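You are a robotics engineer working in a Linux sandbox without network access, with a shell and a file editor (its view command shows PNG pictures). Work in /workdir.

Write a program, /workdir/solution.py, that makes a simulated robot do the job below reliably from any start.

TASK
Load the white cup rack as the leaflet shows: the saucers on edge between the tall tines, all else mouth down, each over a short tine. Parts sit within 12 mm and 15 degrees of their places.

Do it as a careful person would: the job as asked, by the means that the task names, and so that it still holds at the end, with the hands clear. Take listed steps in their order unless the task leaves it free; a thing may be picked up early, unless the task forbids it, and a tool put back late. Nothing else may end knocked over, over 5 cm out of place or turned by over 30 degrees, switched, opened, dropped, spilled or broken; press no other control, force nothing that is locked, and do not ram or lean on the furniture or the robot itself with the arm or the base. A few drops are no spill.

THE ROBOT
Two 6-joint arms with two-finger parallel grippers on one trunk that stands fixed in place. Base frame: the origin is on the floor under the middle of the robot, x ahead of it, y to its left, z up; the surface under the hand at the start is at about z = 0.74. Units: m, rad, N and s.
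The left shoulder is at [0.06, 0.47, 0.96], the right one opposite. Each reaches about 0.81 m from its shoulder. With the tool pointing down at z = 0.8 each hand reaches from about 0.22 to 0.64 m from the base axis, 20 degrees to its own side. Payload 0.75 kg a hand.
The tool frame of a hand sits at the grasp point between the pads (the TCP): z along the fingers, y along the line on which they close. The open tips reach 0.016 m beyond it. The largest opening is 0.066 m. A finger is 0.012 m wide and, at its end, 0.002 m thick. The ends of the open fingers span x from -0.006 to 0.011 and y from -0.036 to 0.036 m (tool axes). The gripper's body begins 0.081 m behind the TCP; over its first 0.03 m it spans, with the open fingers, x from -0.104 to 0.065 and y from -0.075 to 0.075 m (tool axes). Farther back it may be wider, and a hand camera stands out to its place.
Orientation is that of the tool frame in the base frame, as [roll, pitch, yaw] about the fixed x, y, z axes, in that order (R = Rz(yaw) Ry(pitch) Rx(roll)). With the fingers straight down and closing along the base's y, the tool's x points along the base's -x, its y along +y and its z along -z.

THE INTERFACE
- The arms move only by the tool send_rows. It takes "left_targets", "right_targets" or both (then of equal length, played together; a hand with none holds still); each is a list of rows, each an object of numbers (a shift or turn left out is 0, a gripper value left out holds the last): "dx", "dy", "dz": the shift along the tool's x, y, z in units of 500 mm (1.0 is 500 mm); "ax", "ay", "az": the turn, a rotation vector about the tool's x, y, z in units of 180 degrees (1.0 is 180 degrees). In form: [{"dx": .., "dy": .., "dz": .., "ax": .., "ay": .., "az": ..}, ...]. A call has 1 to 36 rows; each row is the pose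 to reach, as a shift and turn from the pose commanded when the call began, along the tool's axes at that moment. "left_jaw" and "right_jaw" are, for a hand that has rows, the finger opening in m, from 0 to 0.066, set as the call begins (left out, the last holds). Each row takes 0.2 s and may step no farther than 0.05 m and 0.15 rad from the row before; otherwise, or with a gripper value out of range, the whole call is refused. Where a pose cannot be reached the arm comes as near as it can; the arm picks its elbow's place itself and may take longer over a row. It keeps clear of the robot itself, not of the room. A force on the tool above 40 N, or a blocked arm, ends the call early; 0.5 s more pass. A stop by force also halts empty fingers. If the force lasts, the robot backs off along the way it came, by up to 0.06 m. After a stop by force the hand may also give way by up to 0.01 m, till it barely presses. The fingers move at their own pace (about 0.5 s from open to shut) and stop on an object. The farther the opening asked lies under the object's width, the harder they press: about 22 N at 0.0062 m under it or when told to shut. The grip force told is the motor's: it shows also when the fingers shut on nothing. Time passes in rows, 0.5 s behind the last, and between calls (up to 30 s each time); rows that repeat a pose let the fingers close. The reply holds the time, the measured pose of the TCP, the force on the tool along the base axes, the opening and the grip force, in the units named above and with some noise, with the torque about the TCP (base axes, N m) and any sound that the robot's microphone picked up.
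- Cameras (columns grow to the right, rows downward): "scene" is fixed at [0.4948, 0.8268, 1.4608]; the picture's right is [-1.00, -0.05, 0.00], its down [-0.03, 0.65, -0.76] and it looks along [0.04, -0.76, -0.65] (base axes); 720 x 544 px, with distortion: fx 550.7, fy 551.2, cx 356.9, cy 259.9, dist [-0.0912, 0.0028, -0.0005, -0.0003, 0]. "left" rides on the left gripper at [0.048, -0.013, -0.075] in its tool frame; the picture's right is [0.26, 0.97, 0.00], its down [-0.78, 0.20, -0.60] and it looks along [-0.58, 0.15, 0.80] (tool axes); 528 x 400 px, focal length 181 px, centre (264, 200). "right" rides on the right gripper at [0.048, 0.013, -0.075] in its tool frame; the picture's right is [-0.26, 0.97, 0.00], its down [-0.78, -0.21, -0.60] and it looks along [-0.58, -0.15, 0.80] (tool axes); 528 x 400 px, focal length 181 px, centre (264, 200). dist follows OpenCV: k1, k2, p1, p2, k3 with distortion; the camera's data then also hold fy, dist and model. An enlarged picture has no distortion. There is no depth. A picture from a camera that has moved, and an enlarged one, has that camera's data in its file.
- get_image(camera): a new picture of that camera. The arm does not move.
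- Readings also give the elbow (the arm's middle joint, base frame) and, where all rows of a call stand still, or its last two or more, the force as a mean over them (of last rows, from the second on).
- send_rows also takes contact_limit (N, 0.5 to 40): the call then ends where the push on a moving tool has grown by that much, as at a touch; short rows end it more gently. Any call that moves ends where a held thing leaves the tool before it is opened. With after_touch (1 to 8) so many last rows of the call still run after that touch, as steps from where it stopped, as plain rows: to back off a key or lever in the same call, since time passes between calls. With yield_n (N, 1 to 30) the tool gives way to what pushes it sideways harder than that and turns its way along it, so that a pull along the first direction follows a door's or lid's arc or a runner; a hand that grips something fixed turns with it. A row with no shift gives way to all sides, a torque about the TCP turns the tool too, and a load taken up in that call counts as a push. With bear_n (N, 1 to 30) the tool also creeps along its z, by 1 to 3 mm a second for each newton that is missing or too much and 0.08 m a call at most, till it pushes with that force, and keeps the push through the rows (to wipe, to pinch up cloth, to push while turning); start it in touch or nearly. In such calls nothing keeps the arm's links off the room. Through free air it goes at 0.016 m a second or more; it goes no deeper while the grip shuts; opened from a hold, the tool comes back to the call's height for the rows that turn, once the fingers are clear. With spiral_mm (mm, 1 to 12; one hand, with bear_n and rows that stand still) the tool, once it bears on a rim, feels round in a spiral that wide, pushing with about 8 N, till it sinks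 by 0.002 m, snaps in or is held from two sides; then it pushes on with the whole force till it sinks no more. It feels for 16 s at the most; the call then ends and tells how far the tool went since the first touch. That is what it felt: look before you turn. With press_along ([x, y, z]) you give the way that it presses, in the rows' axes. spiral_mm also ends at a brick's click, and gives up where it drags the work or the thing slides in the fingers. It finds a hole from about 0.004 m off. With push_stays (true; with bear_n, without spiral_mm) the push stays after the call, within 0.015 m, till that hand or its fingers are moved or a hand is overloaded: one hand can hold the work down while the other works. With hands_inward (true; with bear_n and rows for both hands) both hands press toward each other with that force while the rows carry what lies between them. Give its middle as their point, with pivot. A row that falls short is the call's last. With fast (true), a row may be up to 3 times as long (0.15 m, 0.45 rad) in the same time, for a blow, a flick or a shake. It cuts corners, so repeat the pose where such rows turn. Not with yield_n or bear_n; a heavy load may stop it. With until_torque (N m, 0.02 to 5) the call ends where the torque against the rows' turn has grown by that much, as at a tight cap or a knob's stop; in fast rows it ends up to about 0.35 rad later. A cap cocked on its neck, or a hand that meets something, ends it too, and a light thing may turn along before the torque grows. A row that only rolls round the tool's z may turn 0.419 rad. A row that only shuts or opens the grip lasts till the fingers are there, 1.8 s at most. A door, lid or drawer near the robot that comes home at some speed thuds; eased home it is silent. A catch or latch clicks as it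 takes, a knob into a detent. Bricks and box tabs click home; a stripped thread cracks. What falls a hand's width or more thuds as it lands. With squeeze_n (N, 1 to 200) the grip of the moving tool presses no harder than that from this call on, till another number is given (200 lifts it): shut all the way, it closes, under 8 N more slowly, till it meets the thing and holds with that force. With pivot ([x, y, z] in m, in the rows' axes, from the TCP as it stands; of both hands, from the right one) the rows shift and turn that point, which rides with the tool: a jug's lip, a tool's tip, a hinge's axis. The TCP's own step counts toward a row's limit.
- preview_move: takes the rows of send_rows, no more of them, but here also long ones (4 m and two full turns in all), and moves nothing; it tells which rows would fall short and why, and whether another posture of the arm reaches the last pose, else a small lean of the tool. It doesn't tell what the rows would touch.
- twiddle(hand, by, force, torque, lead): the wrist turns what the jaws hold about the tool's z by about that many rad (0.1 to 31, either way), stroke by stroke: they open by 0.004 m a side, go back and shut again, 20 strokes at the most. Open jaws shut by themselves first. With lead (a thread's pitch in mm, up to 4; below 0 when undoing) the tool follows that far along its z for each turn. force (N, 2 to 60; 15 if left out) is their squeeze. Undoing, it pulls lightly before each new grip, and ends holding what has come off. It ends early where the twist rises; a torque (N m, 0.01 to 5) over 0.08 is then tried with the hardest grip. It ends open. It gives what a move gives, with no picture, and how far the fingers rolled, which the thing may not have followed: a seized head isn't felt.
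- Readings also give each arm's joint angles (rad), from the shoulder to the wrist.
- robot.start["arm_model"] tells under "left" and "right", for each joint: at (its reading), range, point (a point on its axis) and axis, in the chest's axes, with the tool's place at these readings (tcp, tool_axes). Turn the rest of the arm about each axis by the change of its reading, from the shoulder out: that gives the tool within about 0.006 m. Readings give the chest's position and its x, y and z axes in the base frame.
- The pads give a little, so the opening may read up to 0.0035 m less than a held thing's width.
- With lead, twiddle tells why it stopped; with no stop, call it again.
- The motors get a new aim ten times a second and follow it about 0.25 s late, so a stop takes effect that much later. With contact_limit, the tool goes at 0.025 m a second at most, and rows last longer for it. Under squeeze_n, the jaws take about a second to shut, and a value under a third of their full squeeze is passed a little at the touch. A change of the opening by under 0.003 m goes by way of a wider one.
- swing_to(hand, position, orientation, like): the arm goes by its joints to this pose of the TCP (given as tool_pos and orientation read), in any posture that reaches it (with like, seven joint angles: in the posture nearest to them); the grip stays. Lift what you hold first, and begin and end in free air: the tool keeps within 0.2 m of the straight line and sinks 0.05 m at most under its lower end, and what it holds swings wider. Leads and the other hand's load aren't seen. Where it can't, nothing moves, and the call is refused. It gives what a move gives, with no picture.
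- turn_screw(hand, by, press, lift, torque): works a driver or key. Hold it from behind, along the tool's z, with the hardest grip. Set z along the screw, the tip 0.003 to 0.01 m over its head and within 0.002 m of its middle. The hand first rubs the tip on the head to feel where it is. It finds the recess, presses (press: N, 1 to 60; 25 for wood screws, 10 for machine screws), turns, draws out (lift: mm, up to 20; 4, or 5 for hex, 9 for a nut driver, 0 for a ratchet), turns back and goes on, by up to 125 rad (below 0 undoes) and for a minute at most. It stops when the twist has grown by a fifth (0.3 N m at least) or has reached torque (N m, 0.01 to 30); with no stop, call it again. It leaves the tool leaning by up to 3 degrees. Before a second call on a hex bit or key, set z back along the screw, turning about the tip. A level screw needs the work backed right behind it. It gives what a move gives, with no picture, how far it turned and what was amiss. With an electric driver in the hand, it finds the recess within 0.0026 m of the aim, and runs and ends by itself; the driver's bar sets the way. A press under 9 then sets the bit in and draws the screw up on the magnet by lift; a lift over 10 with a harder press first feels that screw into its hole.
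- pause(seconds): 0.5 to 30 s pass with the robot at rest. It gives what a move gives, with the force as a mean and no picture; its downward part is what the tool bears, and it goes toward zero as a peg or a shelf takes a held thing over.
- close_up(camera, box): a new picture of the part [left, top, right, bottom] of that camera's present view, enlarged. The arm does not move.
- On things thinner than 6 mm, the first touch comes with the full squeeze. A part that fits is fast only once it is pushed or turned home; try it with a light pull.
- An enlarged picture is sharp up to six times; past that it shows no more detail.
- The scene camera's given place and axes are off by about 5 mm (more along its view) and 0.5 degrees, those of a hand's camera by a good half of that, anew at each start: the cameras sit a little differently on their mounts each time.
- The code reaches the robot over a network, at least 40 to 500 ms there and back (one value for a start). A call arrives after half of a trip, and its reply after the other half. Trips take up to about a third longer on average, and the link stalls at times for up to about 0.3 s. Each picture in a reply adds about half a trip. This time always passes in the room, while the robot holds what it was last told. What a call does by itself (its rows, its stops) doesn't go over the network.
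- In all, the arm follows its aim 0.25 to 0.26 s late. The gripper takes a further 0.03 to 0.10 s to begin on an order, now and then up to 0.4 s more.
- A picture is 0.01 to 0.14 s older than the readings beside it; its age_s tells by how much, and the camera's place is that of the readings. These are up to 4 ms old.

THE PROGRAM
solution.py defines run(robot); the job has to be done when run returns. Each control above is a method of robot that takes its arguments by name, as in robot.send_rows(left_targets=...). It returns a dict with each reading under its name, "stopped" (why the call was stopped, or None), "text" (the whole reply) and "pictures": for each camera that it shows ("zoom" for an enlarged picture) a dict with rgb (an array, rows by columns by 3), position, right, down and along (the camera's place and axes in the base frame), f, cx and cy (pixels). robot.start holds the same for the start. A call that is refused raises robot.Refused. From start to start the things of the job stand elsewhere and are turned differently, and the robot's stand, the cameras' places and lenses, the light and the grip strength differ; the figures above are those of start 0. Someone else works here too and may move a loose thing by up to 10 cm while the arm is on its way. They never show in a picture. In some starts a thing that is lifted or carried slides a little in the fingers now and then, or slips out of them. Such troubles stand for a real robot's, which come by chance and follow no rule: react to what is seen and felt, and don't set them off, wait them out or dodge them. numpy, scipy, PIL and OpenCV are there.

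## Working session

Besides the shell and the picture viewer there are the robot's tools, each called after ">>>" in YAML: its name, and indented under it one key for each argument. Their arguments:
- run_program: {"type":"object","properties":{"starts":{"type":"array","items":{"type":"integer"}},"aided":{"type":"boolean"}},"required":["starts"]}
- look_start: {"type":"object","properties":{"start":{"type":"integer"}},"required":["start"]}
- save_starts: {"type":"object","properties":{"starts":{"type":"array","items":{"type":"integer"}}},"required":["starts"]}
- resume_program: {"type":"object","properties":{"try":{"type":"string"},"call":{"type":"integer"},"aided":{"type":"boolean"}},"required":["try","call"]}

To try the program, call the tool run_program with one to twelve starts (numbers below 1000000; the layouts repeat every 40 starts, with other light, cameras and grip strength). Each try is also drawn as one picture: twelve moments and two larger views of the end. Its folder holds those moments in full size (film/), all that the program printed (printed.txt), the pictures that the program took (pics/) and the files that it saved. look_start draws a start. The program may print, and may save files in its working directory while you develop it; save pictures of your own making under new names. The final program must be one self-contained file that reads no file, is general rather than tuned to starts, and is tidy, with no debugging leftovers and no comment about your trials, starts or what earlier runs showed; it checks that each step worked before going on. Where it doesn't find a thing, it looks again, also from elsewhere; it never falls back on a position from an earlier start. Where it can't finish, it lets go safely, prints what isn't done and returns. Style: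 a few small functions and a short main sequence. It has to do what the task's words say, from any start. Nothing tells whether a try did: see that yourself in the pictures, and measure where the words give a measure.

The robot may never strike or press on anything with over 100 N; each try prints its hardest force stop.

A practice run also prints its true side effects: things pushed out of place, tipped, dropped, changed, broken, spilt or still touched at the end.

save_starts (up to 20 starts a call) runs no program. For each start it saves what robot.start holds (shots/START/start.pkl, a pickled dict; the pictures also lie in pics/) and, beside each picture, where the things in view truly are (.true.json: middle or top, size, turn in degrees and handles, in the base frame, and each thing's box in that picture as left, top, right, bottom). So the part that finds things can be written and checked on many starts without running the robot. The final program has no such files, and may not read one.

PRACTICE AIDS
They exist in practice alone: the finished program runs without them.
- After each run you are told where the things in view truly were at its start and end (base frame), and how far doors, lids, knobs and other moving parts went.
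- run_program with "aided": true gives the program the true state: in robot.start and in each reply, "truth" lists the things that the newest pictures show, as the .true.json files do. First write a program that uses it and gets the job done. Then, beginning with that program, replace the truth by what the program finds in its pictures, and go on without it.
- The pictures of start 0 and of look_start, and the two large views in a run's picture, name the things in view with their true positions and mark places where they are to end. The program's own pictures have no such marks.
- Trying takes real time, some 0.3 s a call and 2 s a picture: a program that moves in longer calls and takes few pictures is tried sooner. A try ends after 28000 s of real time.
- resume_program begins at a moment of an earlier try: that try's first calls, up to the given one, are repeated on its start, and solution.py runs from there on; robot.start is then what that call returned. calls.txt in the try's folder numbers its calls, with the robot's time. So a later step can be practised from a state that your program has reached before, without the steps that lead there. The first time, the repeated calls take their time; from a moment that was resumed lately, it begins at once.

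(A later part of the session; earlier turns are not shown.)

```bash
cd /workdir; ls -la . src dev; wc -l src/*.py
```

```text
.:
total 84
drwxr-xr-x  9 agent agent  4096 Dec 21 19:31 .
drwxr-xr-x 22 root  root   4096 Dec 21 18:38 ..
drwxr-xr-x  2 agent agent  4096 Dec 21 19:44 __pycache__
drwxr-xr-x  2 agent agent  4096 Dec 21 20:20 dev
-rw-r--r--  1 agent agent 14501 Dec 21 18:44 layouts.txt
drwxr-xr-x  2 agent agent  4096 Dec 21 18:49 pics
drwxr-xr-x 25 agent agent  4096 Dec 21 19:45 runs
drwxr-xr-x 42 agent agent  4096 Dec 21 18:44 shots
-rw-r--r--  1 agent agent 27764 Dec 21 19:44 solution.py
drwxr-xr-x  2 agent agent  4096 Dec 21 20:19 src
drwxr-xr-x  3 agent agent  4096 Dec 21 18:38 start0

dev:
total 740
drwxr-xr-x 2 agent agent   4096 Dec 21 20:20 .
drwxr-xr-x 9 agent agent   4096 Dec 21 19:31 ..
-rw-r--r-- 1 agent agent   7162 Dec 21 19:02 P.pkl
-rw-r--r-- 1 agent agent   6308 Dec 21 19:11 base.py
-rw-r--r-- 1 agent agent    563 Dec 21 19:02 data.py
-rw-r--r-- 1 agent agent    921 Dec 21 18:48 e1.py
-rw-r--r-- 1 agent agent   2420 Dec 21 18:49 e2.py
-rw-r--r-- 1 agent agent   1707 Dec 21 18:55 e3.py
-rw-r--r-- 1 agent agent   1176 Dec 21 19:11 e4.py
-rw-r--r-- 1 agent agent    950 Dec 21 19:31 e5.py
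-rw-r--r-- 1 agent agent   2789 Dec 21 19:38 e6.py
-rw-r--r-- 1 agent agent   2129 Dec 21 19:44 e7.py
-rw-r--r-- 1 agent agent   3017 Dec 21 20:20 kin.py
-rw-r--r-- 1 agent agent   2069 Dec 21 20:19 lib.py
-rwxr-xr-x 1 agent agent    212 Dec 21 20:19 mk.sh
-rw-r--r-- 1 agent agent    847 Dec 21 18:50 mont.py
-rw-r--r-- 1 agent agent  23110 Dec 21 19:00 poses.pkl
-rw-r--r-- 1 agent agent  18767 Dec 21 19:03 poses2.pkl
-rw-r--r-- 1 agent agent 512031 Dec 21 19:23 poses3.pkl
-rw-r--r-- 1 agent agent   4050 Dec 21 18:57 rackfit.py
-rw-r--r-- 1 agent agent   2827 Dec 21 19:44 rec.py
-rw-r--r-- 1 agent agent   1893 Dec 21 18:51 t1.py
-rw-r--r-- 1 agent agent    546 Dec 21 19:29 t10.py
-rw-r--r-- 1 agent agent    297 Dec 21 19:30 t11.py
-rw-r--r-- 1 agent agent    848 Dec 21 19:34 t12.py
-rw-r--r-- 1 agent agent    756 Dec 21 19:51 t13.py
-rw-r--r-- 1 agent agent    539 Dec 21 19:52 t14.py
-rw-r--r-- 1 agent agent    284 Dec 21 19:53 t15.py
-rw-r--r-- 1 agent agent    178 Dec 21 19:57 t16.py
-rw-r--r-- 1 agent agent    571 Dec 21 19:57 t17.py
-rw-r--r-- 1 agent agent    860 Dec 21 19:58 t18.py
-rw-r--r-- 1 agent agent   1702 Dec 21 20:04 t19.py
-rw-r--r-- 1 agent agent    550 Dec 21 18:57 t2.py
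-rw-r--r-- 1 agent agent    193 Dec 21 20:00 t20.py
-rw-r--r-- 1 agent agent   1254 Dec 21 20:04 t21.py
-rw-r--r-- 1 agent agent   1678 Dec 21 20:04 t22.py
-rw-r--r-- 1 agent agent   1491 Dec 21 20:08 t23.py
-rw-r--r-- 1 agent agent    828 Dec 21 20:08 t24.py
-rw-r--r-- 1 agent agent   1017 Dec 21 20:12 t25.py
-rw-r--r-- 1 agent agent    793 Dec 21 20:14 t26.py
-rw-r--r-- 1 agent agent    644 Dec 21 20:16 t27.py
-rw-r--r-- 1 agent agent    839 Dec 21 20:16 t28.py
-rw-r--r-- 1 agent agent   2690 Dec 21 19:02 t3.py
-rw-r--r-- 1 agent agent   2225 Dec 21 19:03 t4.py
-rw-r--r-- 1 agent agent   1831 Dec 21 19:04 t5.py
-rw-r--r-- 1 agent agent    886 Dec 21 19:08 t6.py
-rw-r--r-- 1 agent agent    645 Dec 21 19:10 t7.py
-rw-r--r-- 1 agent agent    646 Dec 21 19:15 t8.py
-rw-r--r-- 1 agent agent    612 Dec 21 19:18 t9.py

src:
total 88
drwxr-xr-x 2 agent agent 4096 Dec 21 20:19 .
drwxr-xr-x 9 agent agent 4096 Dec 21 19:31 ..
-rw-r--r-- 1 agent agent 3483 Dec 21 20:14 10_geom.py
-rw-r--r-- 1 agent agent 2538 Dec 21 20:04 20_view.py
-rw-r--r-- 1 agent agent 1408 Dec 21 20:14 25_hand.py
-rw-r--r-- 1 agent agent 7748 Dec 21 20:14 30_arm.py
-rw-r--r-- 1 agent agent 5795 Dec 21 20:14 40_rack.py
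-rw-r--r-- 1 agent agent 4476 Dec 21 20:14 50_calib.py
-rw-r--r-- 1 agent agent 4758 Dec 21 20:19 55_things.py
-rw-r--r-- 1 agent agent 5803 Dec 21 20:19 58_fit.py
-rw-r--r-- 1 agent agent 6034 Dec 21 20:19 60_cell.py
-rw-r--r-- 1 agent agent 5570 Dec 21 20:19 70_plan.py
-rw-r--r-- 1 agent agent 5442 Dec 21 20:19 80_moves.py
-rw-r--r-- 1 agent agent 2492 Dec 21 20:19 90_main.py
  124 src/10_geom.py
   51 src/20_view.py
   28 src/25_hand.py
  146 src/30_arm.py
  103 src/40_rack.py
   95 src/50_calib.py
   97 src/55_things.py
   99 src/58_fit.py
  105 src/60_cell.py
   95 src/70_plan.py
  117 src/80_moves.py
   62 src/90_main.py
 1122 total
```

```bash
cd /workdir; cat src/10_geom.py src/20_view.py src/25_hand.py src/30_arm.py
```

```text
"""Load the cup rack: saucers into the slots, cups, glasses and egg cups mouth down over their tines."""
from itertools import product

import cv2
import numpy as np
from scipy.optimize import least_squares
from scipy.spatial import cKDTree
from scipy.spatial.transform import Rotation

X, Y, Z = np.eye(3)


class Trouble(Exception):
    """A step did not work."""


# ---------------------------------------------------------------- geometry; most of it works on stacks, too

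def length(v):
    return np.linalg.norm(v, axis=-1)


def unit(v):
    return np.asarray(v) / length(v)[..., None]


def turn(vector):
    """Rotation matrix of a rotation vector."""
    vector = np.array(vector, float)
    return Rotation.from_rotvec(vector.reshape(-1, 3)).as_matrix().reshape(vector.shape + (3,))


def turn_of(matrix):
    return Rotation.from_matrix(matrix).as_rotvec()


def angle(a, b):
    return np.arccos(np.clip((unit(a) * unit(b)).sum(-1), -1, 1))


def pose(rotation, position=(0, 0, 0)):
    out = np.zeros(np.broadcast_shapes(np.shape(rotation)[:-2], np.shape(position)[:-1]) + (4, 4))
    out[..., :3, :3], out[..., :3, 3], out[..., 3, 3] = rotation, position, 1
    return out


def spun(axis, angles):
    """Poses turned about an axis."""
    return pose(turn(np.multiply.outer(angles, axis)))


def small(six):
    """Pose of a shift and a rotation vector."""
    return pose(turn(six[..., 3:]), six[..., :3])


def frame(position, z, y):
    """Pose with the given z axis and its y axis as near to y as can be."""
    z, y = np.broadcast_arrays(unit(z), y)
    x = unit(np.cross(y, z))
    return pose(np.stack([x, np.cross(z, x), z], -1), position)


def moved(by):
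    return pose(np.eye(3), by)


def shifted(where, by):
    return pose(where[..., :3, :3], where[..., :3, 3] + by)


def backed(tool, by):
    """A tool pose drawn back along its fingers."""
    return shifted(tool, -by * tool[..., :3, 2])


def apply(where, points):
    origin = where[..., :3, 3] if np.ndim(points) == 1 else where[..., None, :3, 3]
    return np.asarray(points) @ np.swapaxes(where[..., :3, :3], -1, -2) + origin


def inverse(where):
    return np.linalg.inv(where)


def between(a, b, step, step_turn):
    """Evenly spaced poses from a (left out) to b."""
    shift, spin = b[:3, 3] - a[:3, 3], turn_of(b[:3, :3] @ a[:3, :3].T)
    count = int(np.ceil(max(length(shift) / step, length(spin) / step_turn, 1)))
    share = np.arange(1, count + 1)[:, None] / count
    return pose(turn(spin * share) @ a[:3, :3], a[:3, 3] + shift * share)


def pairs(a, b):
    """Each pose of a times each of b."""
    return (np.reshape(a, (-1, 1, 4, 4)) @ np.reshape(b, (1, -1, 4, 4))).reshape(-1, 4, 4)


def grid(*values):
    return np.array(list(product(*values)), float)


def shortfall(value, wanted):
    """A cost that is 0 from the wanted value up and 1 at a value of 0."""
    return np.maximum(0, 1 - value / wanted) ** 2


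def circle(count):
    return np.arange(count) * 2 * np.pi / count


def ring(count):
    """Unit vectors round the z axis."""
    return np.column_stack([np.cos(circle(count)), np.sin(circle(count)), np.zeros(count)])


def segment(a, b, spacing):
    return np.linspace(a, b, int(length(np.subtract(b, a)) / spacing) + 2)


def box(low, high, spacing):
    """Points on the faces of a box."""
    points = grid(*(segment([a], [b], spacing)[:, 0] for a, b in zip(low, high)))
    return points[(np.isclose(points, low) | np.isclose(points, high)).any(1)]

# ---------------------------------------------------------------- pictures

class View:
    """A hand camera's picture and its pose: `told` as read, `pose` as believed."""

    def __init__(self, picture):
        self.rgb = picture["rgb"]
        self.focal, self.centre = picture["f"], np.array([picture["cx"], picture["cy"]])
        self.told = self.pose = frame(picture["position"], picture["along"], picture["down"])
        self.hidden, self.layers = np.zeros(self.rgb.shape[:2], bool), {}

    def hide(self, parts):
        """Note the pixels that these convex parts may cover."""
        mask = self.hidden.astype(np.uint8)
        for part in parts:
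            part = part[(part - self.pose[:3, 3]) @ self.pose[:3, 2] > 0.012]
            if len(part) > 2:
                hull = cv2.convexHull(self.project(part).round().astype(np.int32))
                cv2.fillConvexPoly(mask, hull, 1)
                cv2.polylines(mask, [hull], True, 1, int(self.focal / 30))
        self.hidden = mask > 0

    def project(self, points, camera=None):
        """Pixels of points; those behind the camera fall far outside the picture."""
        local = apply(inverse(self.pose if camera is None else camera), points)
        return self.centre + self.focal * local[..., :2] / np.maximum(local[..., 2:], 1e-4)

    def on_plane(self, pixels, height):
        """Where the rays of these pixels meet a level plane."""
        rays = np.column_stack([(pixels - self.centre) / self.focal, np.ones(len(pixels))]) @ self.pose[:3, :3].T
        return self.pose[:3, 3] + rays * (height - self.pose[2, 3]) / np.minimum(rays[:, 2:], -1e-3)

    def holds(self, pixels, margin=2):
        return ((pixels > margin) & (pixels < np.array(self.rgb.shape[1::-1]) - 1 - margin)).all(-1)

    def scale(self, points):
        """Pixels per metre at these points."""
        return self.focal / np.maximum((points - self.pose[:3, 3]) @ self.pose[:3, 2], 0.02)

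    def chroma(self, blur):
        """Logarithms of the red, green and blue layers."""
        return np.moveaxis(np.log(cv2.GaussianBlur(self.rgb.astype(np.float32), (0, 0), blur) + 8), 2, 0)


def sample(layers, pixels):
    """Values of a picture's layers at a table of pixels; NaN outside the picture."""
    parts = np.array_split(np.clip(pixels, -9, 9999).astype(np.float32), len(pixels) // 30000 + 1)
    values = np.vstack([cv2.remap(layers, part, None, cv2.INTER_LINEAR, borderValue=[np.nan] * 3) for part in parts])
    return values.reshape(pixels.shape[:2] + layers.shape[2:])


# ---------------------------------------------------------------- the gripper's shape

OPEN = 0.066
PAD = np.array([0.0025, 0, 0.008])  # middle of the pads in the tool's frame
FINGER = np.array([[16, -3, 8, 0, 2.5], [0, -6, 11, 0.5, 9], [-20, -13, 17, 2, 19], [-40, -22, 27, 3, 29],
                   [-50, -26, 31, 4, 30], [-76, -19, 22, 6, 28]]) / 1000  # z, x from and to, y inside and outside
BODY_BOXES = np.array([[[-22, -77, -102], [24, 77, -77]], [[24, -26, -94], [58, 26, -73]],
                       [[-36, -24, -230], [24, 24, -102]], [[-111, -22, -142], [-36, 22, -96]]]) / 1000
BODY = [box(low, high, 0.013) for low, high in BODY_BOXES]


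def finger_points():
    """Points on the surface of a finger whose inner face lies at y = 0."""
    points = []
    for z in np.r_[np.arange(0.016, -0.03, -0.005), np.arange(-0.036, -0.077, -0.008)]:
        left, right, inner, outer = (np.interp(-z, -FINGER[:, 0], column) for column in FINGER.T[1:])
        corners = np.array([[left, inner, z], [right, inner, z], [right, outer, z], [left, outer, z]])
        points += [segment(a, b, 0.007)[1:] for a, b in zip(corners, np.roll(corners, 1, 0))]
    return np.vstack(points)


FINGER_POINTS = finger_points()


def gripper(opening):
    """Points on each of the gripper's convex parts, the fingers first."""
    return [(FINGER_POINTS + Y * opening / 2) * [1, side, 1] for side in (1, -1)] + BODY

# ---------------------------------------------------------------- arms

UPPER_ARM, FOREARM, HAND, ELBOW_BEND = 0.30594, 0.3, 0.1997, 0.1974
PLAY = np.array([0.0035, 0.0, 0.008, 0.005, 0.005, 0.004])  # by which friction holds each joint back
FOREARM_POINTS = box([-0.03, -0.04, -FOREARM], [0.03, 0.04, 0.02], 0.03)
JOINT_STEP = np.array([0.06, 0.06, 0.08, 0.12, 0.12, 0.13])


class Arm:
    """One arm. Its poses are true ones: the joint readings corrected by the calibrated offsets."""

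    def __init__(self, robot, side):
        self.robot, self.side, self.sign = robot, side, 1 if side == "left" else -1
        model = robot.start["arm_model"][side]
        self.shoulder = np.add(robot.start["chest position"], model["point"][1])
        self.limits = np.delete(model["range"], 2, 0) + [0.12, -0.12]
        self.limits[2, 0], self.limits[4] = 0.42, (0.25, 1.9)  # neither a straight elbow nor a straight wrist
        self.offset, self.load = np.zeros(6), None
        self.read(robot.start)
        self.aim, self.way, self.trim = self.reading.copy(), np.zeros(6), np.zeros(6)
        self.wide = View(robot.start["pictures"][side])
        self.told_mount = self.mount = inverse(self.forward(self.reading)) @ self.wide.told

    def wrist(self, q):
        waist = shifted(spun(Z, -self.sign * q[..., 0]), self.shoulder)
        elbow = waist @ spun(Y, q[..., 1] + ELBOW_BEND) @ moved(UPPER_ARM * Z)
        return elbow @ spun(Y, q[..., 2] - ELBOW_BEND) @ moved(FOREARM * Z) @ spun(Z, -self.sign * q[..., 3])

    def forward(self, q):
        """Tool pose at these joint angles."""
        return backed(self.wrist(q) @ spun(Y, q[..., 4]) @ spun(Z, -self.sign * q[..., 5]), -HAND)

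    def points(self, q, opening, load=None):
        """Points on the gripper, the thing in it and the forearm at these joint angles."""
        hand = np.vstack(gripper(opening) + ([apply(load.grip, load.kind.surface)] if load else []))
        return np.concatenate([apply(self.forward(q), hand), apply(self.wrist(q), FOREARM_POINTS)], -2)

    def solve(self, tool):
        """Joint angles for a tool pose, the elbow up and the wrist bent the usual way."""
        wrist = backed(tool, HAND)[..., :3, 3] - self.shoulder
        far, heading, slope = length(wrist), np.arctan2(wrist[..., 1], wrist[..., 0]), angle(wrist, Z)
        upper = slope - np.arccos(np.minimum(1, (UPPER_ARM ** 2 + far ** 2 - FOREARM ** 2) / (2 * UPPER_ARM * far)))
        lower = slope + np.arccos(np.minimum(1, (FOREARM ** 2 + far ** 2 - UPPER_ARM ** 2) / (2 * FOREARM * far)))
        m = spun(Y, -lower) @ spun(Z, -heading) @ tool
        return np.stack([-self.sign * heading, upper - ELBOW_BEND, lower - upper + ELBOW_BEND,
                         -self.sign * np.arctan2(m[..., 1, 2], m[..., 0, 2]), np.arccos(m[..., 2, 2].clip(-1, 1)),
                         -self.sign * np.arctan2(m[..., 2, 1], -m[..., 2, 0])], -1)

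    def ease(self, *tools):
        """By how much the joints keep off their limits on a short way through these poses; below 0 if they do not."""
        q = np.array([self.solve(tool) for tool in tools])
        room = np.minimum(q - self.limits[:, 0], self.limits[:, 1] - q).min((0, -1))
        return np.where(np.ptp(q, axis=0).max(-1) < 1.5, room, -1)

    def read(self, reply):
        self.reply, self.width = reply, reply[self.side + "_width"]
        self.reading = np.delete(reply[self.side + "_joint angles"], 2)

    @property
    def joints(self):
        return self.reading + self.offset

    @property
    def pose(self):
        return self.forward(self.joints)

    def lead(self, q):
        """The command that brings the joints to q: it leads them on their present way, most when lifting."""
        reach = length((self.forward(q)[:3, 3] - self.shoulder)[:2])
        aim = q - self.offset + self.trim + PLAY * self.way
        aim[1:3] += [-0.015 - 0.045 * reach if self.way[1] < 0 else -0.007, -0.004]
        aim[2] = max(aim[2], 0.3)
        return aim

    def follow(self, path, jaw=None):
        """Send the arm along these true joint angles."""
        poses, last = [self.forward(self.aim)], self.joints
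        for q in path:
            moving = np.abs(q - last) > 0.004
            self.way, last = np.where(moving, np.sign(q - last), self.way), np.where(moving, q, last)
            self.aim = self.lead(q)
            poses += list(between(poses[-1], self.forward(self.aim), 0.048, 0.145))
        self.send(poses + poses[-1:], jaw)

    def send(self, poses, jaw=None):
        """Command these poses; the first is the one commanded last."""
        for first in range(0, len(poses) - 1, 36):
            steps = inverse(poses[first]) @ poses[first + 1:first + 37]
            rows = [dict(zip(("dx", "dy", "dz", "ax", "ay", "az"), row))
                    for row in np.column_stack([steps[:, :3, 3] / 0.5, turn_of(steps[:, :3, :3]) / np.pi]).tolist()]
            order = {self.side + "_targets": rows} | ({} if jaw is None else {self.side + "_jaw": float(jaw)})
            self.read(self.robot.send_rows(**order))
            if self.reply["stopped"]:
                self.aim, self.way, self.trim = self.reading.copy(), np.zeros(6), np.zeros(6)
                raise Trouble(f"the {self.side} arm was stopped: {self.reply['stopped']}")

    def line(self, goal, step=0.02):
        """Move the tool straight to a pose."""
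        self.follow(self.solve(between(self.pose, goal, step, step * 3.5)))

    def swing(self, *postures, jaw=None):
        """Move joint by joint through these postures."""
        self.trim = np.zeros(6)
        self.follow(joint_path(self.joints, *postures), jaw)

    def miss(self, goal):
        return length(goal[:3, 3] - self.pose[:3, 3])

    def settle(self, goal, within=0.002, tries=3):
        """Trim the command until the tool stands at a pose that it is close to."""
        q = self.solve(goal)
        for _ in range(tries):
            if self.miss(goal) < within:
                break
            before, self.trim = self.forward(self.aim), self.trim + 0.7 * (q - self.joints)
            self.aim = self.lead(q)
            self.send([before, *between(before, self.forward(self.aim), 0.048, 0.145)])

    def jaw(self, opening, rest=4):
        self.send([self.forward(self.aim)] * (rest + 1), opening)

    def camera(self, view, offset=None, mount=None):
        """True pose of the hand's camera when a picture was taken."""
        q = self.solve(view.told @ inverse(self.told_mount))
        return self.forward(q + (self.offset if offset is None else offset)) @ (self.mount if mount is None else mount)

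    def look(self, at=None):
        """A picture of the hand's camera; enlarged to the part that shows some points, if these are given."""
        if at is None:
            view = View(self.robot.get_image(camera=self.side)["pictures"][self.side])
        else:
            pixels, full = self.wide.project(at, self.pose @ self.mount), np.array(self.wide.rgb.shape[1::-1])
            size = full * np.clip((np.ptp(pixels, axis=0) / full).max(), 0.25, 0.7)
            corner = np.clip((pixels.min(0) + pixels.max(0) - size) / 2, 0, full - size)
            reply = self.robot.close_up(camera=self.side, box=np.r_[corner, corner + size].tolist())
            view = View(reply["pictures"]["zoom"])
        view.pose = self.camera(view)
        view.hide([apply(view.pose @ inverse(self.mount), part) for part in gripper(self.width)[:3]])
        return view


def joint_path(*postures):
    """Small, even steps of the joints from the first posture (left out) through the others."""
    return np.vstack([np.linspace(a, b, int(np.abs((b - a) / JOINT_STEP).max()) + 2)[1:]
                      for a, b in zip(postures, postures[1:])])
```

```bash
cd /workdir; cat src/40_rack.py src/50_calib.py src/55_things.py src/58_fit.py
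```

```text
# ---------------------------------------------------------------- the rack as a measuring rule

MAT, WIRE = 0.748, 0.004  # the mat's height; a wire's thickness
HANDLE = np.array([-0.1415, 0, 0.056])
SLOTS = 12.5 + 45 * np.arange(4)


def rack_points(wires, spacing):
    """Points along wires given by their ends in millimetres, and the wires' directions there."""
    lines = [segment(a, b, spacing) for a, b in np.array(wires) / 1000]
    return np.vstack(lines), np.vstack([[unit(line[-1] - line[0])] * len(line) for line in lines])


FLOOR = [((16.5 * i, -175, 6), (16.5 * i, 175, 6)) for i in range(-8, 9)]
FLOOR += [((-130, 45.5 * i, 2), (130, 45.5 * i, 2)) for i in range(-4, 5)]
RIMS = [((-134, y, z), (134, y, z)) for y in (-186.3, 186.3) for z in (28, 52)]
RIMS += [((x, -180, z), (x, 180, z)) for x in (-140.2, 140.2) for z in (28, 52)]
TALL_TINES = [((x, y + side, 30), (x, y + side, 86)) for x in (49.5, 99) for y in SLOTS for side in (-10.1, 10.1)]
SHORT_TINES = [((x, y, 6), (x, y, 43)) for x in (-99, -33, 33, 99) for y in (-142, -65, 53.5, 141.5) if min(x, y) < 0]
RAILS = [((x, -5, 22), (x, 165, 22)) for x in (39, 110)] + [((-140, -68, 59), (-140, 68, 59))]
WIRES, WIRE_WAYS = rack_points(FLOOR + RIMS + TALL_TINES, 0.0085)
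RACK = rack_points(FLOOR + RIMS + TALL_TINES + SHORT_TINES + RAILS, 0.004)[0]


def match_wires(view, camera, search):
    """Wire points seen within `search` metres of where a camera at that pose in the rack's frame expects them.

    Gives their indices, their pixels, the wires' normals in the picture and the wires' widths there."""
    pixels = view.project(WIRES, camera)
    index = np.flatnonzero(view.holds(pixels, 4))
    if not len(index):
        return [], None, None, None
    points, pixels = WIRES[index], pixels[index]
    sideways = unit(np.cross(WIRE_WAYS[index], points - camera[:3, 3]))
    normals = unit(view.project(points + WIRE_WAYS[index] * 1e-3, camera) - pixels + 1e-9)[:, ::-1] * [1, -1]
    widths = np.abs(((view.project(points + sideways * WIRE, camera) - pixels) * normals).sum(1))[:, None]
    steps = np.linspace(-1, 1, 41) * search / WIRE * widths
    white = view.rgb.min(2).astype(np.float32)
    left, *core, right = [sample(white, pixels[:, None] + normals[:, None] * (steps + o)[..., None])
                          for o in (-np.maximum(0.9 * widths, 2), -0.3 * widths, 0.3 * widths,
                                    np.maximum(0.9 * widths, 2))]
    ridge = np.nan_to_num(np.mean(core, 0) - (left + right) / 2)
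    rows, best = np.arange(len(index)), ridge.argmax(1)
    clear = (ridge - 0.2 * np.minimum(left, right) - 0.6 * np.abs(left - right))[rows, best] > 6
    good = clear & (best > 0) & (best < 40)
    return index[good], (pixels + normals * steps[rows, best][:, None])[good], normals[good], widths[good, 0]


def fit_rack(view, camera, searches=(0.006, 0.004, 0.0025)):
    """Refine a camera's pose in the rack's frame; also gives how many wire points agree."""
    for search in searches:
        index, pixels, normals, widths = match_wires(view, camera, search)
        if len(index) < 40:
            return camera, 0

        def misses(d):
            off = ((view.project(WIRES[index], camera @ small(d)) - pixels) * normals).sum(1)
            return np.r_[off * WIRE / widths, 0.1 * d[:3]] * 1000

        fit = least_squares(misses, np.zeros(6), loss="cauchy", f_scale=150 * search, x_scale=0.01, max_nfev=10)
        camera = camera @ small(fit.x)
    return camera, (np.abs(fit.fun[:-3]) < 0.8).sum()


def handle_blobs(view):
    """Pixels of the largest blue patches, the bluest first; one of them may be the rack's handle."""
    red, green, blue = view.chroma(0.7)
    for level in (0.6, 0.42, 0.25):
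        mask = (blue - red > level) & (blue - green > level / 2) & (blue > 3.8)
        _, labels, stats, _ = cv2.connectedComponentsWithStats(mask.astype(np.uint8))
        largest = 1 + np.argsort(-stats[1:, cv2.CC_STAT_AREA])[:3]
        yield from (np.argwhere(labels == i)[:, ::-1] for i in largest if stats[i, cv2.CC_STAT_AREA] > 40)


def rack_by_handle(view, blob):
    """Rough pose of the rack if this patch is its handle, else None."""
    points = view.on_plane(blob, MAT + HANDLE[2])
    _, _, (along, across) = np.linalg.svd(points[:, :2] - points[:, :2].mean(0), full_matrices=False)
    span = points[:, :2] @ along
    if not 0.1 < np.ptp(span) < 0.19:
        return None
    middle = along * (span.min() + span.max()) / 2 + across * np.median(points[:, :2] @ across)
    return frame(np.r_[middle, MAT + HANDLE[2]], Z, np.r_[along * np.sign(along[1]), 0]) @ moved(-HANDLE)


def lock_rack(view):
    """The camera's pose in the rack's frame, sought round the handle; and how many wire points agree."""
    lines = cv2.morphologyEx(view.rgb.min(2), cv2.MORPH_TOPHAT, np.ones((9, 9), np.uint8)).clip(0, 80)
    lines = lines.astype(np.float32)
    lines = cv2.GaussianBlur(lines, (0, 0), 1.0) - 0.8 * cv2.GaussianBlur(lines, (0, 0), 5)
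    trials = grid(*[np.linspace(-1, 1, 9)] * 4) * [0.1, 0.1, 0.06, 0.12]
    spins, fits = turn(trials[:, :3]), [(None, 0)]
    for rack in (rack_by_handle(view, blob) for blob in handle_blobs(view)):
        if rack is None or max(agreed for _, agreed in fits) > 300:
            continue
        camera = inverse(rack) @ view.pose
        seen = (WIRES[::5] - HANDLE) @ spins + (HANDLE - camera[:3, 3]) * (1 + trials[:, 3, None, None])
        score = np.nansum(sample(lines, view.project(seen, pose(camera[:3, :3]))), 1)
        for best in np.argsort(-score)[:3]:
            place = HANDLE + spins[best] @ (camera[:3, 3] - HANDLE) * (1 + trials[best, 3])
            fits.append(fit_rack(view, pose(spins[best] @ camera[:3, :3], place), (0.008, 0.006, 0.004, 0.0025)))
    return max(fits, key=lambda fit: fit[1])

# ---------------------------------------------------------------- calibration

MARKS = grid((-0.12, 0.12), (-0.16, 0.16), [0.02])
DOUBT = np.r_[[0.05] * 6, 0.003, 0.003, 0.008, [0.006] * 3]  # of the joints' offsets and the camera's mount


def resting(arm):
    return frame([0.3, arm.sign * 0.4, 1.06], -Z, Y)


def gazes(arm, target, distances, slopes):
    """Reachable tool poses from which the camera sees a point clear of its own fingers."""
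    distance, slope, around, roll = grid(distances, np.radians(slopes), circle(16), circle(12)).T
    eyes = shifted(spun(Z, around) @ spun(Y, -np.pi / 2 - slope) @ spun(Z, roll), target)
    tools = backed(eyes, distance[:, None]) @ spun(Y, 0.1) @ moved(-arm.mount[:3, 3])
    return tools[arm.ease(tools) > 0.1]


def most_varied(postures, count):
    """Some of the postures, as far apart as can be."""
    scaled = postures / (postures.std(0) + 0.05)
    chosen = [length(scaled - scaled.mean(0)).argmin()]
    while len(chosen) < count:
        chosen.append(length(scaled[:, None] - scaled[chosen]).min(1).argmax())
    return sorted(postures[chosen], key=lambda q: q[5])


def fit_arms(arms, rack, sights):
    """Fit both arms' offsets, their cameras' mounts and the rack's place to each arm's (view, camera in rack).

    Gives the rack's pose and how many of each arm's views agree with the fit."""
    def unpack(x):
        own = {arm: (d[:6], arm.told_mount @ small(d[6:])) for arm, d in zip(arms, x[:24].reshape(2, 12) * DOUBT)}
        return own, pose(turn(x[27] * Z), [x[24], x[25], MAT + 0.003 * x[26]])

    def misses(x):
        own, place = unpack(x)
        racks = [arm.forward(joints[arm] + own[arm][0]) @ own[arm][1] @ seen[arm] for arm in arms]
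        return [(apply(inverse(place) @ each, MARKS) - MARKS) * 1000 for each in racks]

    if min(len(each) for each in sights.values()) < 3:
        return rack, [0, 0]
    joints = {arm: arm.solve([view.told for view, _ in sights[arm]] @ inverse(arm.told_mount)) for arm in arms}
    seen = {arm: inverse([camera for _, camera in sights[arm]]) for arm in arms}
    x = np.r_[np.zeros(24), rack[:2, 3], 0, turn_of(rack[:3, :3])[2]]
    for tolerance in (8, 3, 1.5):
        x = least_squares(lambda x: np.r_[np.vstack(misses(x)).ravel(), 0.7 * x[:24], x[26]], x, loss="cauchy",
                          f_scale=tolerance, x_scale="jac", max_nfev=12).x
    own, rack = unpack(x)
    for arm in arms:
        arm.offset, arm.mount = own[arm]
    return rack, [(np.abs(each).max((1, 2)) < 4).sum() for each in misses(x)]


def find_rack(arms):
    """Look for the rack from one place after another; gives its rough pose."""
    for (x, y, z), arm in product([(0.31, 0.1, 1.07), (0.42, 0.2, 1.06), (0.36, 0.3, 1.15)], arms):
        arm.swing(arm.solve(frame([x, arm.sign * y, z], -Z, Y)))
        view = arm.look()
        arm.swing(arm.solve(resting(arm)))
        camera, agreed = lock_rack(view)
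        if agreed > 250:
            rack = view.pose @ inverse(camera)
            return pose(turn(turn_of(rack[:3, :3])[2] * Z), np.r_[rack[:2, 3], MAT])
    raise Trouble("the rack was not found")


def look_round(arm, rack, count):
    """Pictures of the rack from many postures, all well above the table."""
    tools = gazes(arm, apply(rack, [-0.04, 0, 0]), (0.32, 0.39, 0.46), (35, 50, 65, 80))
    views = []
    for posture in most_varied(arm.solve(tools[(tools[:, 2, 3] > 0.99) & (tools[:, 1, 3] > -0.35)]), count):
        arm.swing(posture)
        views.append(arm.look())
    arm.swing(arm.solve(resting(arm)))
    return views


def calibrate(arms):
    """Learn how the arms truly stand by looking at the rack; gives the rack's pose and the pictures."""
    for arm in arms:
        arm.swing(arm.solve(resting(arm)), jaw=OPEN)
    rack = find_rack(arms)
    for count in (12, 18, 24):
        views = {arm: look_round(arm, rack, count) for arm in arms}
        for sight in (lambda view: lock_rack(view), lambda view: fit_rack(view, inverse(rack) @ view.pose)):
            fits = {arm: [(view, *sight(view)) for view in views[arm]] for arm in arms}
            rack, agreeing = fit_arms(arms, rack, {arm: [fit[:2] for fit in fits[arm] if fit[2] > 250] for arm in arms})
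            for arm in arms:
                for view in views[arm]:
                    view.pose = arm.camera(view)
        if min(agreeing) >= 8:
            return rack, sum(views.values(), [])
    raise Trouble("the arms could not be calibrated on the rack")

# ---------------------------------------------------------------- the things

def teal(red, green, blue):
    return [(0.6 * green + 0.4 * blue - red).clip(-0.05, 0.55) / 0.25]


def yellow(red, green, blue):
    return [(0.3 * red + 0.7 * green - blue).clip(0.3, 1.4) / 0.4]


def glassy(red, green, blue):
    """The glass's faint tint as it shows on grey and on wood, and how much like wood a pixel is."""
    on_grey = green - 0.6 * red - 0.4 * blue
    gaudy = cv2.dilate(np.uint8(on_grey > 0.22), np.ones((7, 7))) > 0
    return np.where(gaudy, np.nan, [on_grey / 0.03, (0.5 * green + 0.25 * blue - red) / 0.08, red - blue])


def paper(red, green, blue):
    return [cv2.morphologyEx(blue, cv2.MORPH_CLOSE, np.ones((5, 5))) / 0.3]


class Leaflet:
    """The board that leans behind the rack; its frame lies at the middle of its foot."""
    colour, band = staticmethod(paper), 1.0
    hull = apply(spun(Y, 0.495), grid([0], (-0.21, 0.21), (0, 0.303)))
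    surface = apply(spun(Y, 0.495), box([0, -0.21, 0], [0.012, 0.21, 0.303], 0.006))


class Kind:
    """A sort of thing, round about the z axis of its frame, which points from its middle to its mouth.

    `grips` are tool poses in that frame and `grip_costs` tell how poor they are. `places` are its poses in the rack,
    `way_in` the shifts from a place through which it is lowered there. `rests` are the ways in which it may stand or
    lie: poses, by how much these may be turned, and how likely that is."""

    def __init__(self, name, colour, profile, places):
        self.name, self.colour, self.places = name, colour, places
        self.radii, self.heights = np.array(profile).T / 1000
        self.radius, self.height = self.radii.max(), np.ptp(self.heights)
        self.hull = np.vstack([ring(24) * r + Z * h for r, h in zip(self.radii, self.heights)])
        corners = np.column_stack([np.r_[0, self.radii, 0], np.pad(self.heights, 1, "edge")])
        section = np.vstack([segment(a, b, 0.006)[1:] for a, b in zip(corners, corners[1:])])
        self.surface = np.vstack([ring(int(r / 0.0009) + 1) * r + Z * h for r, h in section])

    def set_on(self, level, poses):
        return shifted(poses, np.outer(level - apply(poses, self.hull)[..., 2].min(1), Z))


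class Beaker(Kind):
    """Held across its body, from any side."""
    band, step, opening, narrowest = 1.0, 0.01, OPEN, 0.025
    rests = [(spun(Y, [0]), 0, 0.05), (spun(Z, circle(12)) @ spun(Y, 1.47), 0.3 * Z, 0), (spun(Y, [np.pi]), 0, -0.03)]
    way_in = [(0, 0, 0.075), (0, 0, 0.002)]

    def __init__(self, name, colour, profile, waist, tines):
        foot = 0.008 + profile[-1][1] / 1000
        super().__init__(name, colour, profile, [frame([x / 1000, y / 1000, foot], -Z, Y) for x, y in tines])
        slant, (rise, self.grip_costs) = np.repeat(circle(24), 3), np.tile([[0, -0.15, 0.12], [0, 0.7, 0.5]], 24)
        pads = np.outer(waist / 1000 + self.height * (rise + 0.1 * np.cos(slant)), Z)
        self.grips = frame(pads, -Z, Y) @ spun(Y, slant) @ moved(-PAD)
        self.plain_grips, self.release = [0, 2, 18, 19, 20, 54, 55, 56], 2 * self.radius + 0.004


class Saucer(Kind):
    """Pinched at its sloping rim. Only the rim's edge is coloured, so that is its outline."""
    band, step, opening, narrowest = 0.0015, 0.005, 0.022, 0.002
    rests = [(spun(Z, [0, -0.2, 0.2]) @ spun(X, np.pi / 2), 0.07, 0)]
    way_in = [(0, 0.005, 0.095), (0, 0.005, 0.06), (0, -0.001, 0.04), (0, -0.001, 0.001)]

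    def __init__(self):
        super().__init__("saucer", teal, [(32, -7), (57.5, 4), (57.5, 7)],
                         [frame([0.0743, y / 1000, 0.069], -Y, X) for y in SLOTS])
        self.hull = self.hull[24:]
        slant, side = grid(np.radians([-45, -30, -15, 0, 15, 30, 45]), (-1, 1)).T
        self.grips = frame([0.041, 0, 0.0016], [-1, 0, -0.21], np.outer(side, Z)) @ spun(Y, slant) @ moved(-PAD)
        self.grip_costs, self.plain_grips, self.release = 1.5 * slant ** 2, [6, 7], 0.016


SAUCER = Saucer()
CUP = Beaker("espresso cup", teal, [(17, -27), (24, -10), (27.5, 27)], 5, grid((-33, -99), (53.5, 141.5)))
GLASS = Beaker("shot glass", glassy, [(17, -30), (23, 30)], 0, grid((99, 33), (-65, -142)))
EGG_CUP = Beaker("egg cup", yellow, [(15, -22), (21, -8), (23.5, 22)], 3, grid((-33, -99), (-65, -142)))
SAUCER.neighbours, CUP.neighbours, GLASS.neighbours, EGG_CUP.neighbours = [CUP], [], [EGG_CUP], []
KINDS = SAUCER, CUP, GLASS, EGG_CUP  # in the leaflet's order


class Thing:
    """One thing: its pose, and its pose in the tool's frame while it is held."""

    def __init__(self, kind, where, seen):
        self.kind, self.pose, self.seen, self.grip, self.loaded = kind, where, seen, None, False

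    @property
    def middle(self):
        return self.pose[:3, 3]


# ---------------------------------------------------------------- finding things by their outlines

def tint(view, colour, blur):
    """Layers that tell how much each pixel has of a colour, in units of a clear contrast."""
    if (colour, blur) not in view.layers:
        layers = np.dstack(colour(*view.chroma(0.6)))
        known = np.float32(~view.hidden & np.isfinite(layers[..., 0]))[..., None]
        soft = cv2.GaussianBlur(np.dstack([np.nan_to_num(layers) * known, known]).astype(np.float32), (0, 0), blur)
        view.layers[colour, blur] = soft[..., :-1] / np.where(soft[..., -1:] > 0.7, soft[..., -1:], np.nan)
    return view.layers[colour, blur]


def outlines(view, kind, poses, count):
    """Evenly spaced pixels round the outline of a thing at each of these poses, and the outward normals."""
    pixels = view.project(apply(poses, kind.hull)).astype(np.float32)
    outmost = (np.float32(ring(count * 2 // 3)[:, :2]) @ pixels.swapaxes(1, 2)).argmax(2)
    corners = np.take_along_axis(pixels, np.c_[outmost, outmost[:, 0]][..., None], 1)
    way = np.cumsum(length(np.diff(corners, axis=1, prepend=corners[:, :1])) + 1e-3, 1, float)
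    rows = 2 * np.arange(len(poses))[:, None]
    points = np.interp(rows + np.arange(count) / count, (rows + way / way[:, -1:]).ravel(), (corners @ [1, 1j]).ravel())
    normals = np.exp(1j * np.angle(np.roll(points, -1, 1) - np.roll(points, 1, 1))) * -1j
    return [np.stack([each.real, each.imag], -1) for each in (points, normals)]


def near_side(view, poses, normals):
    """Which bits of a disc's outline belong to the half of its edge that faces the camera."""
    middle, axis = poses[:, :3, 3], poses[:, :3, 2]
    toward = np.cross(axis, np.cross(view.pose[:3, 3] - middle, axis))
    return (normals * (view.project(middle + 0.1 * toward) - view.project(middle))[:, None]).sum(2) > 0


def fitness(views, kind, poses, reach=0.003, unseen=0):
    """How well the pictures show a thing at each of these poses, from -1 to 1: the contrast across its outline.

    The more of the outline is hidden, the nearer this comes to `unseen`."""
    poses, votes = np.reshape(poses, (-1, 4, 4)), []
    for view in views:
        pixels, normals = outlines(view, kind, poses, 24 if reach > 0.004 else 48)
        scale = view.scale(poses[:, :3, 3])[:, None, None]
        layers = tint(view, kind.colour, np.clip(round(0.3 * reach * np.median(scale)), 0.6, 6))
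        within, without = (sample(layers, pixels + side * normals * np.maximum(depth * scale, 0.8))
                           for side, depth in ((-1, min(reach, kind.band)), (1, reach)))
        contrast = (within - without).T
        if kind is GLASS:
            contrast[0] = np.where((without.T[2] > 0.37) & (contrast[2] > -0.4), contrast[1], contrast[0])
        if kind is SAUCER:
            contrast[0] = np.where(near_side(view, poses, normals).T, 2 * contrast[0], np.nan)
        votes.append(np.tanh(contrast[0]))
    votes = np.vstack(votes)
    return (np.nansum(votes, 0) + 0.2 * len(votes) * unseen) / (np.isfinite(votes).sum(0) + 0.2 * len(votes))


def refine(views, kind, guesses, shift, spin, axes=np.eye(3), stay=0):
    """The pose near some guesses that suits the pictures best, sought so far along and about the given axes.

    With `stay`, each centimetre or 15 degrees from the first guess has to gain that much fitness."""
    random, best = np.random.default_rng(0), np.reshape(guesses, (-1, 4, 4))
    first, best = best[0], np.tile(best, (-(-8 // len(best)), 1, 1))
    for share in (1, 0.8, 0.6, 0.45, 0.3, 0.2, 0.12, 0.07):
        steps = random.normal(size=(2, 160 // len(best), len(best), 3)) * 0.6 * share
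        steps[:, 0] = 0
        trials = pose(turn(steps[1] * spin @ axes.T) @ best[:, :3, :3], best[:, :3, 3] + steps[0] * shift @ axes.T)
        scores = fitness(views, kind, trials, np.clip(0.6 * share * np.max(shift), 0.0015, 0.007))
        away = length(trials[..., :3, 3] - first[:3, 3]) / 0.01 + angle(trials[..., :3, 2], first[:3, 2]) / 0.26
        scores = scores.reshape(away.shape) - stay * away
        winners = np.argsort(-scores.max(0))[:max(2 * len(best) // 3, 2)]
        best = trials[scores.argmax(0)[winners], winners]
    return best[0]


def at_rest(views, kind, spot, level):
    """The thing that stands or lies at a spot, in the way that suits the pictures best."""
    poses = [refine(views, kind, moved(spot * (X + Y)) @ kind.set_on(level, guesses), [0.012, 0.012, 0.005], spin)
             for guesses, spin, _ in kind.rests]
    seen = fitness(views, kind, poses)
    best = np.argmax(seen + [likely for _, _, likely in kind.rests])
    return Thing(kind, poses[best], seen[best])


def detect(views, kind, spots, level):
    """Things of a kind that rest at or between these spots of a surface."""
    rough = pairs(moved(spots * (X + Y)), kind.set_on(level, np.vstack([each[:6:2] for each, _, _ in kind.rests[:2]])))
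    scores = np.hstack([fitness(views, kind, part, 0.009) for part in np.array_split(rough, len(rough) // 3000 + 1)])
    things = []
    while scores.max() > 0.3 and len(things) < 9:
        spot = rough[scores.argmax(), :3, 3]
        things.append(at_rest(views, kind, spot, level))
        for middle in (spot, things[-1].middle):
            scores[length(rough[:, :2, 3] - middle[:2]) < 0.033] = -1
    return [thing for thing in things if thing.seen > 0.4]


def find_leaflet(views, rack):
    spots = grid(np.arange(0.18, 0.45, 0.02), np.arange(-0.3, 0.3, 0.02), [-0.008])
    rough = rack @ pairs(moved(spots), spun(Z, np.linspace(-0.6, 0.6, 9)))
    views = [view for view in views if view.holds(view.project(apply(rack, [0.33, 0, 0.1])))]
    best = rough[np.argsort(-fitness(views, Leaflet, rough, 0.02))[:8]]
    return refine(views, Leaflet, best, [0.02, 0.02, 0], 0.1 * Z)
```

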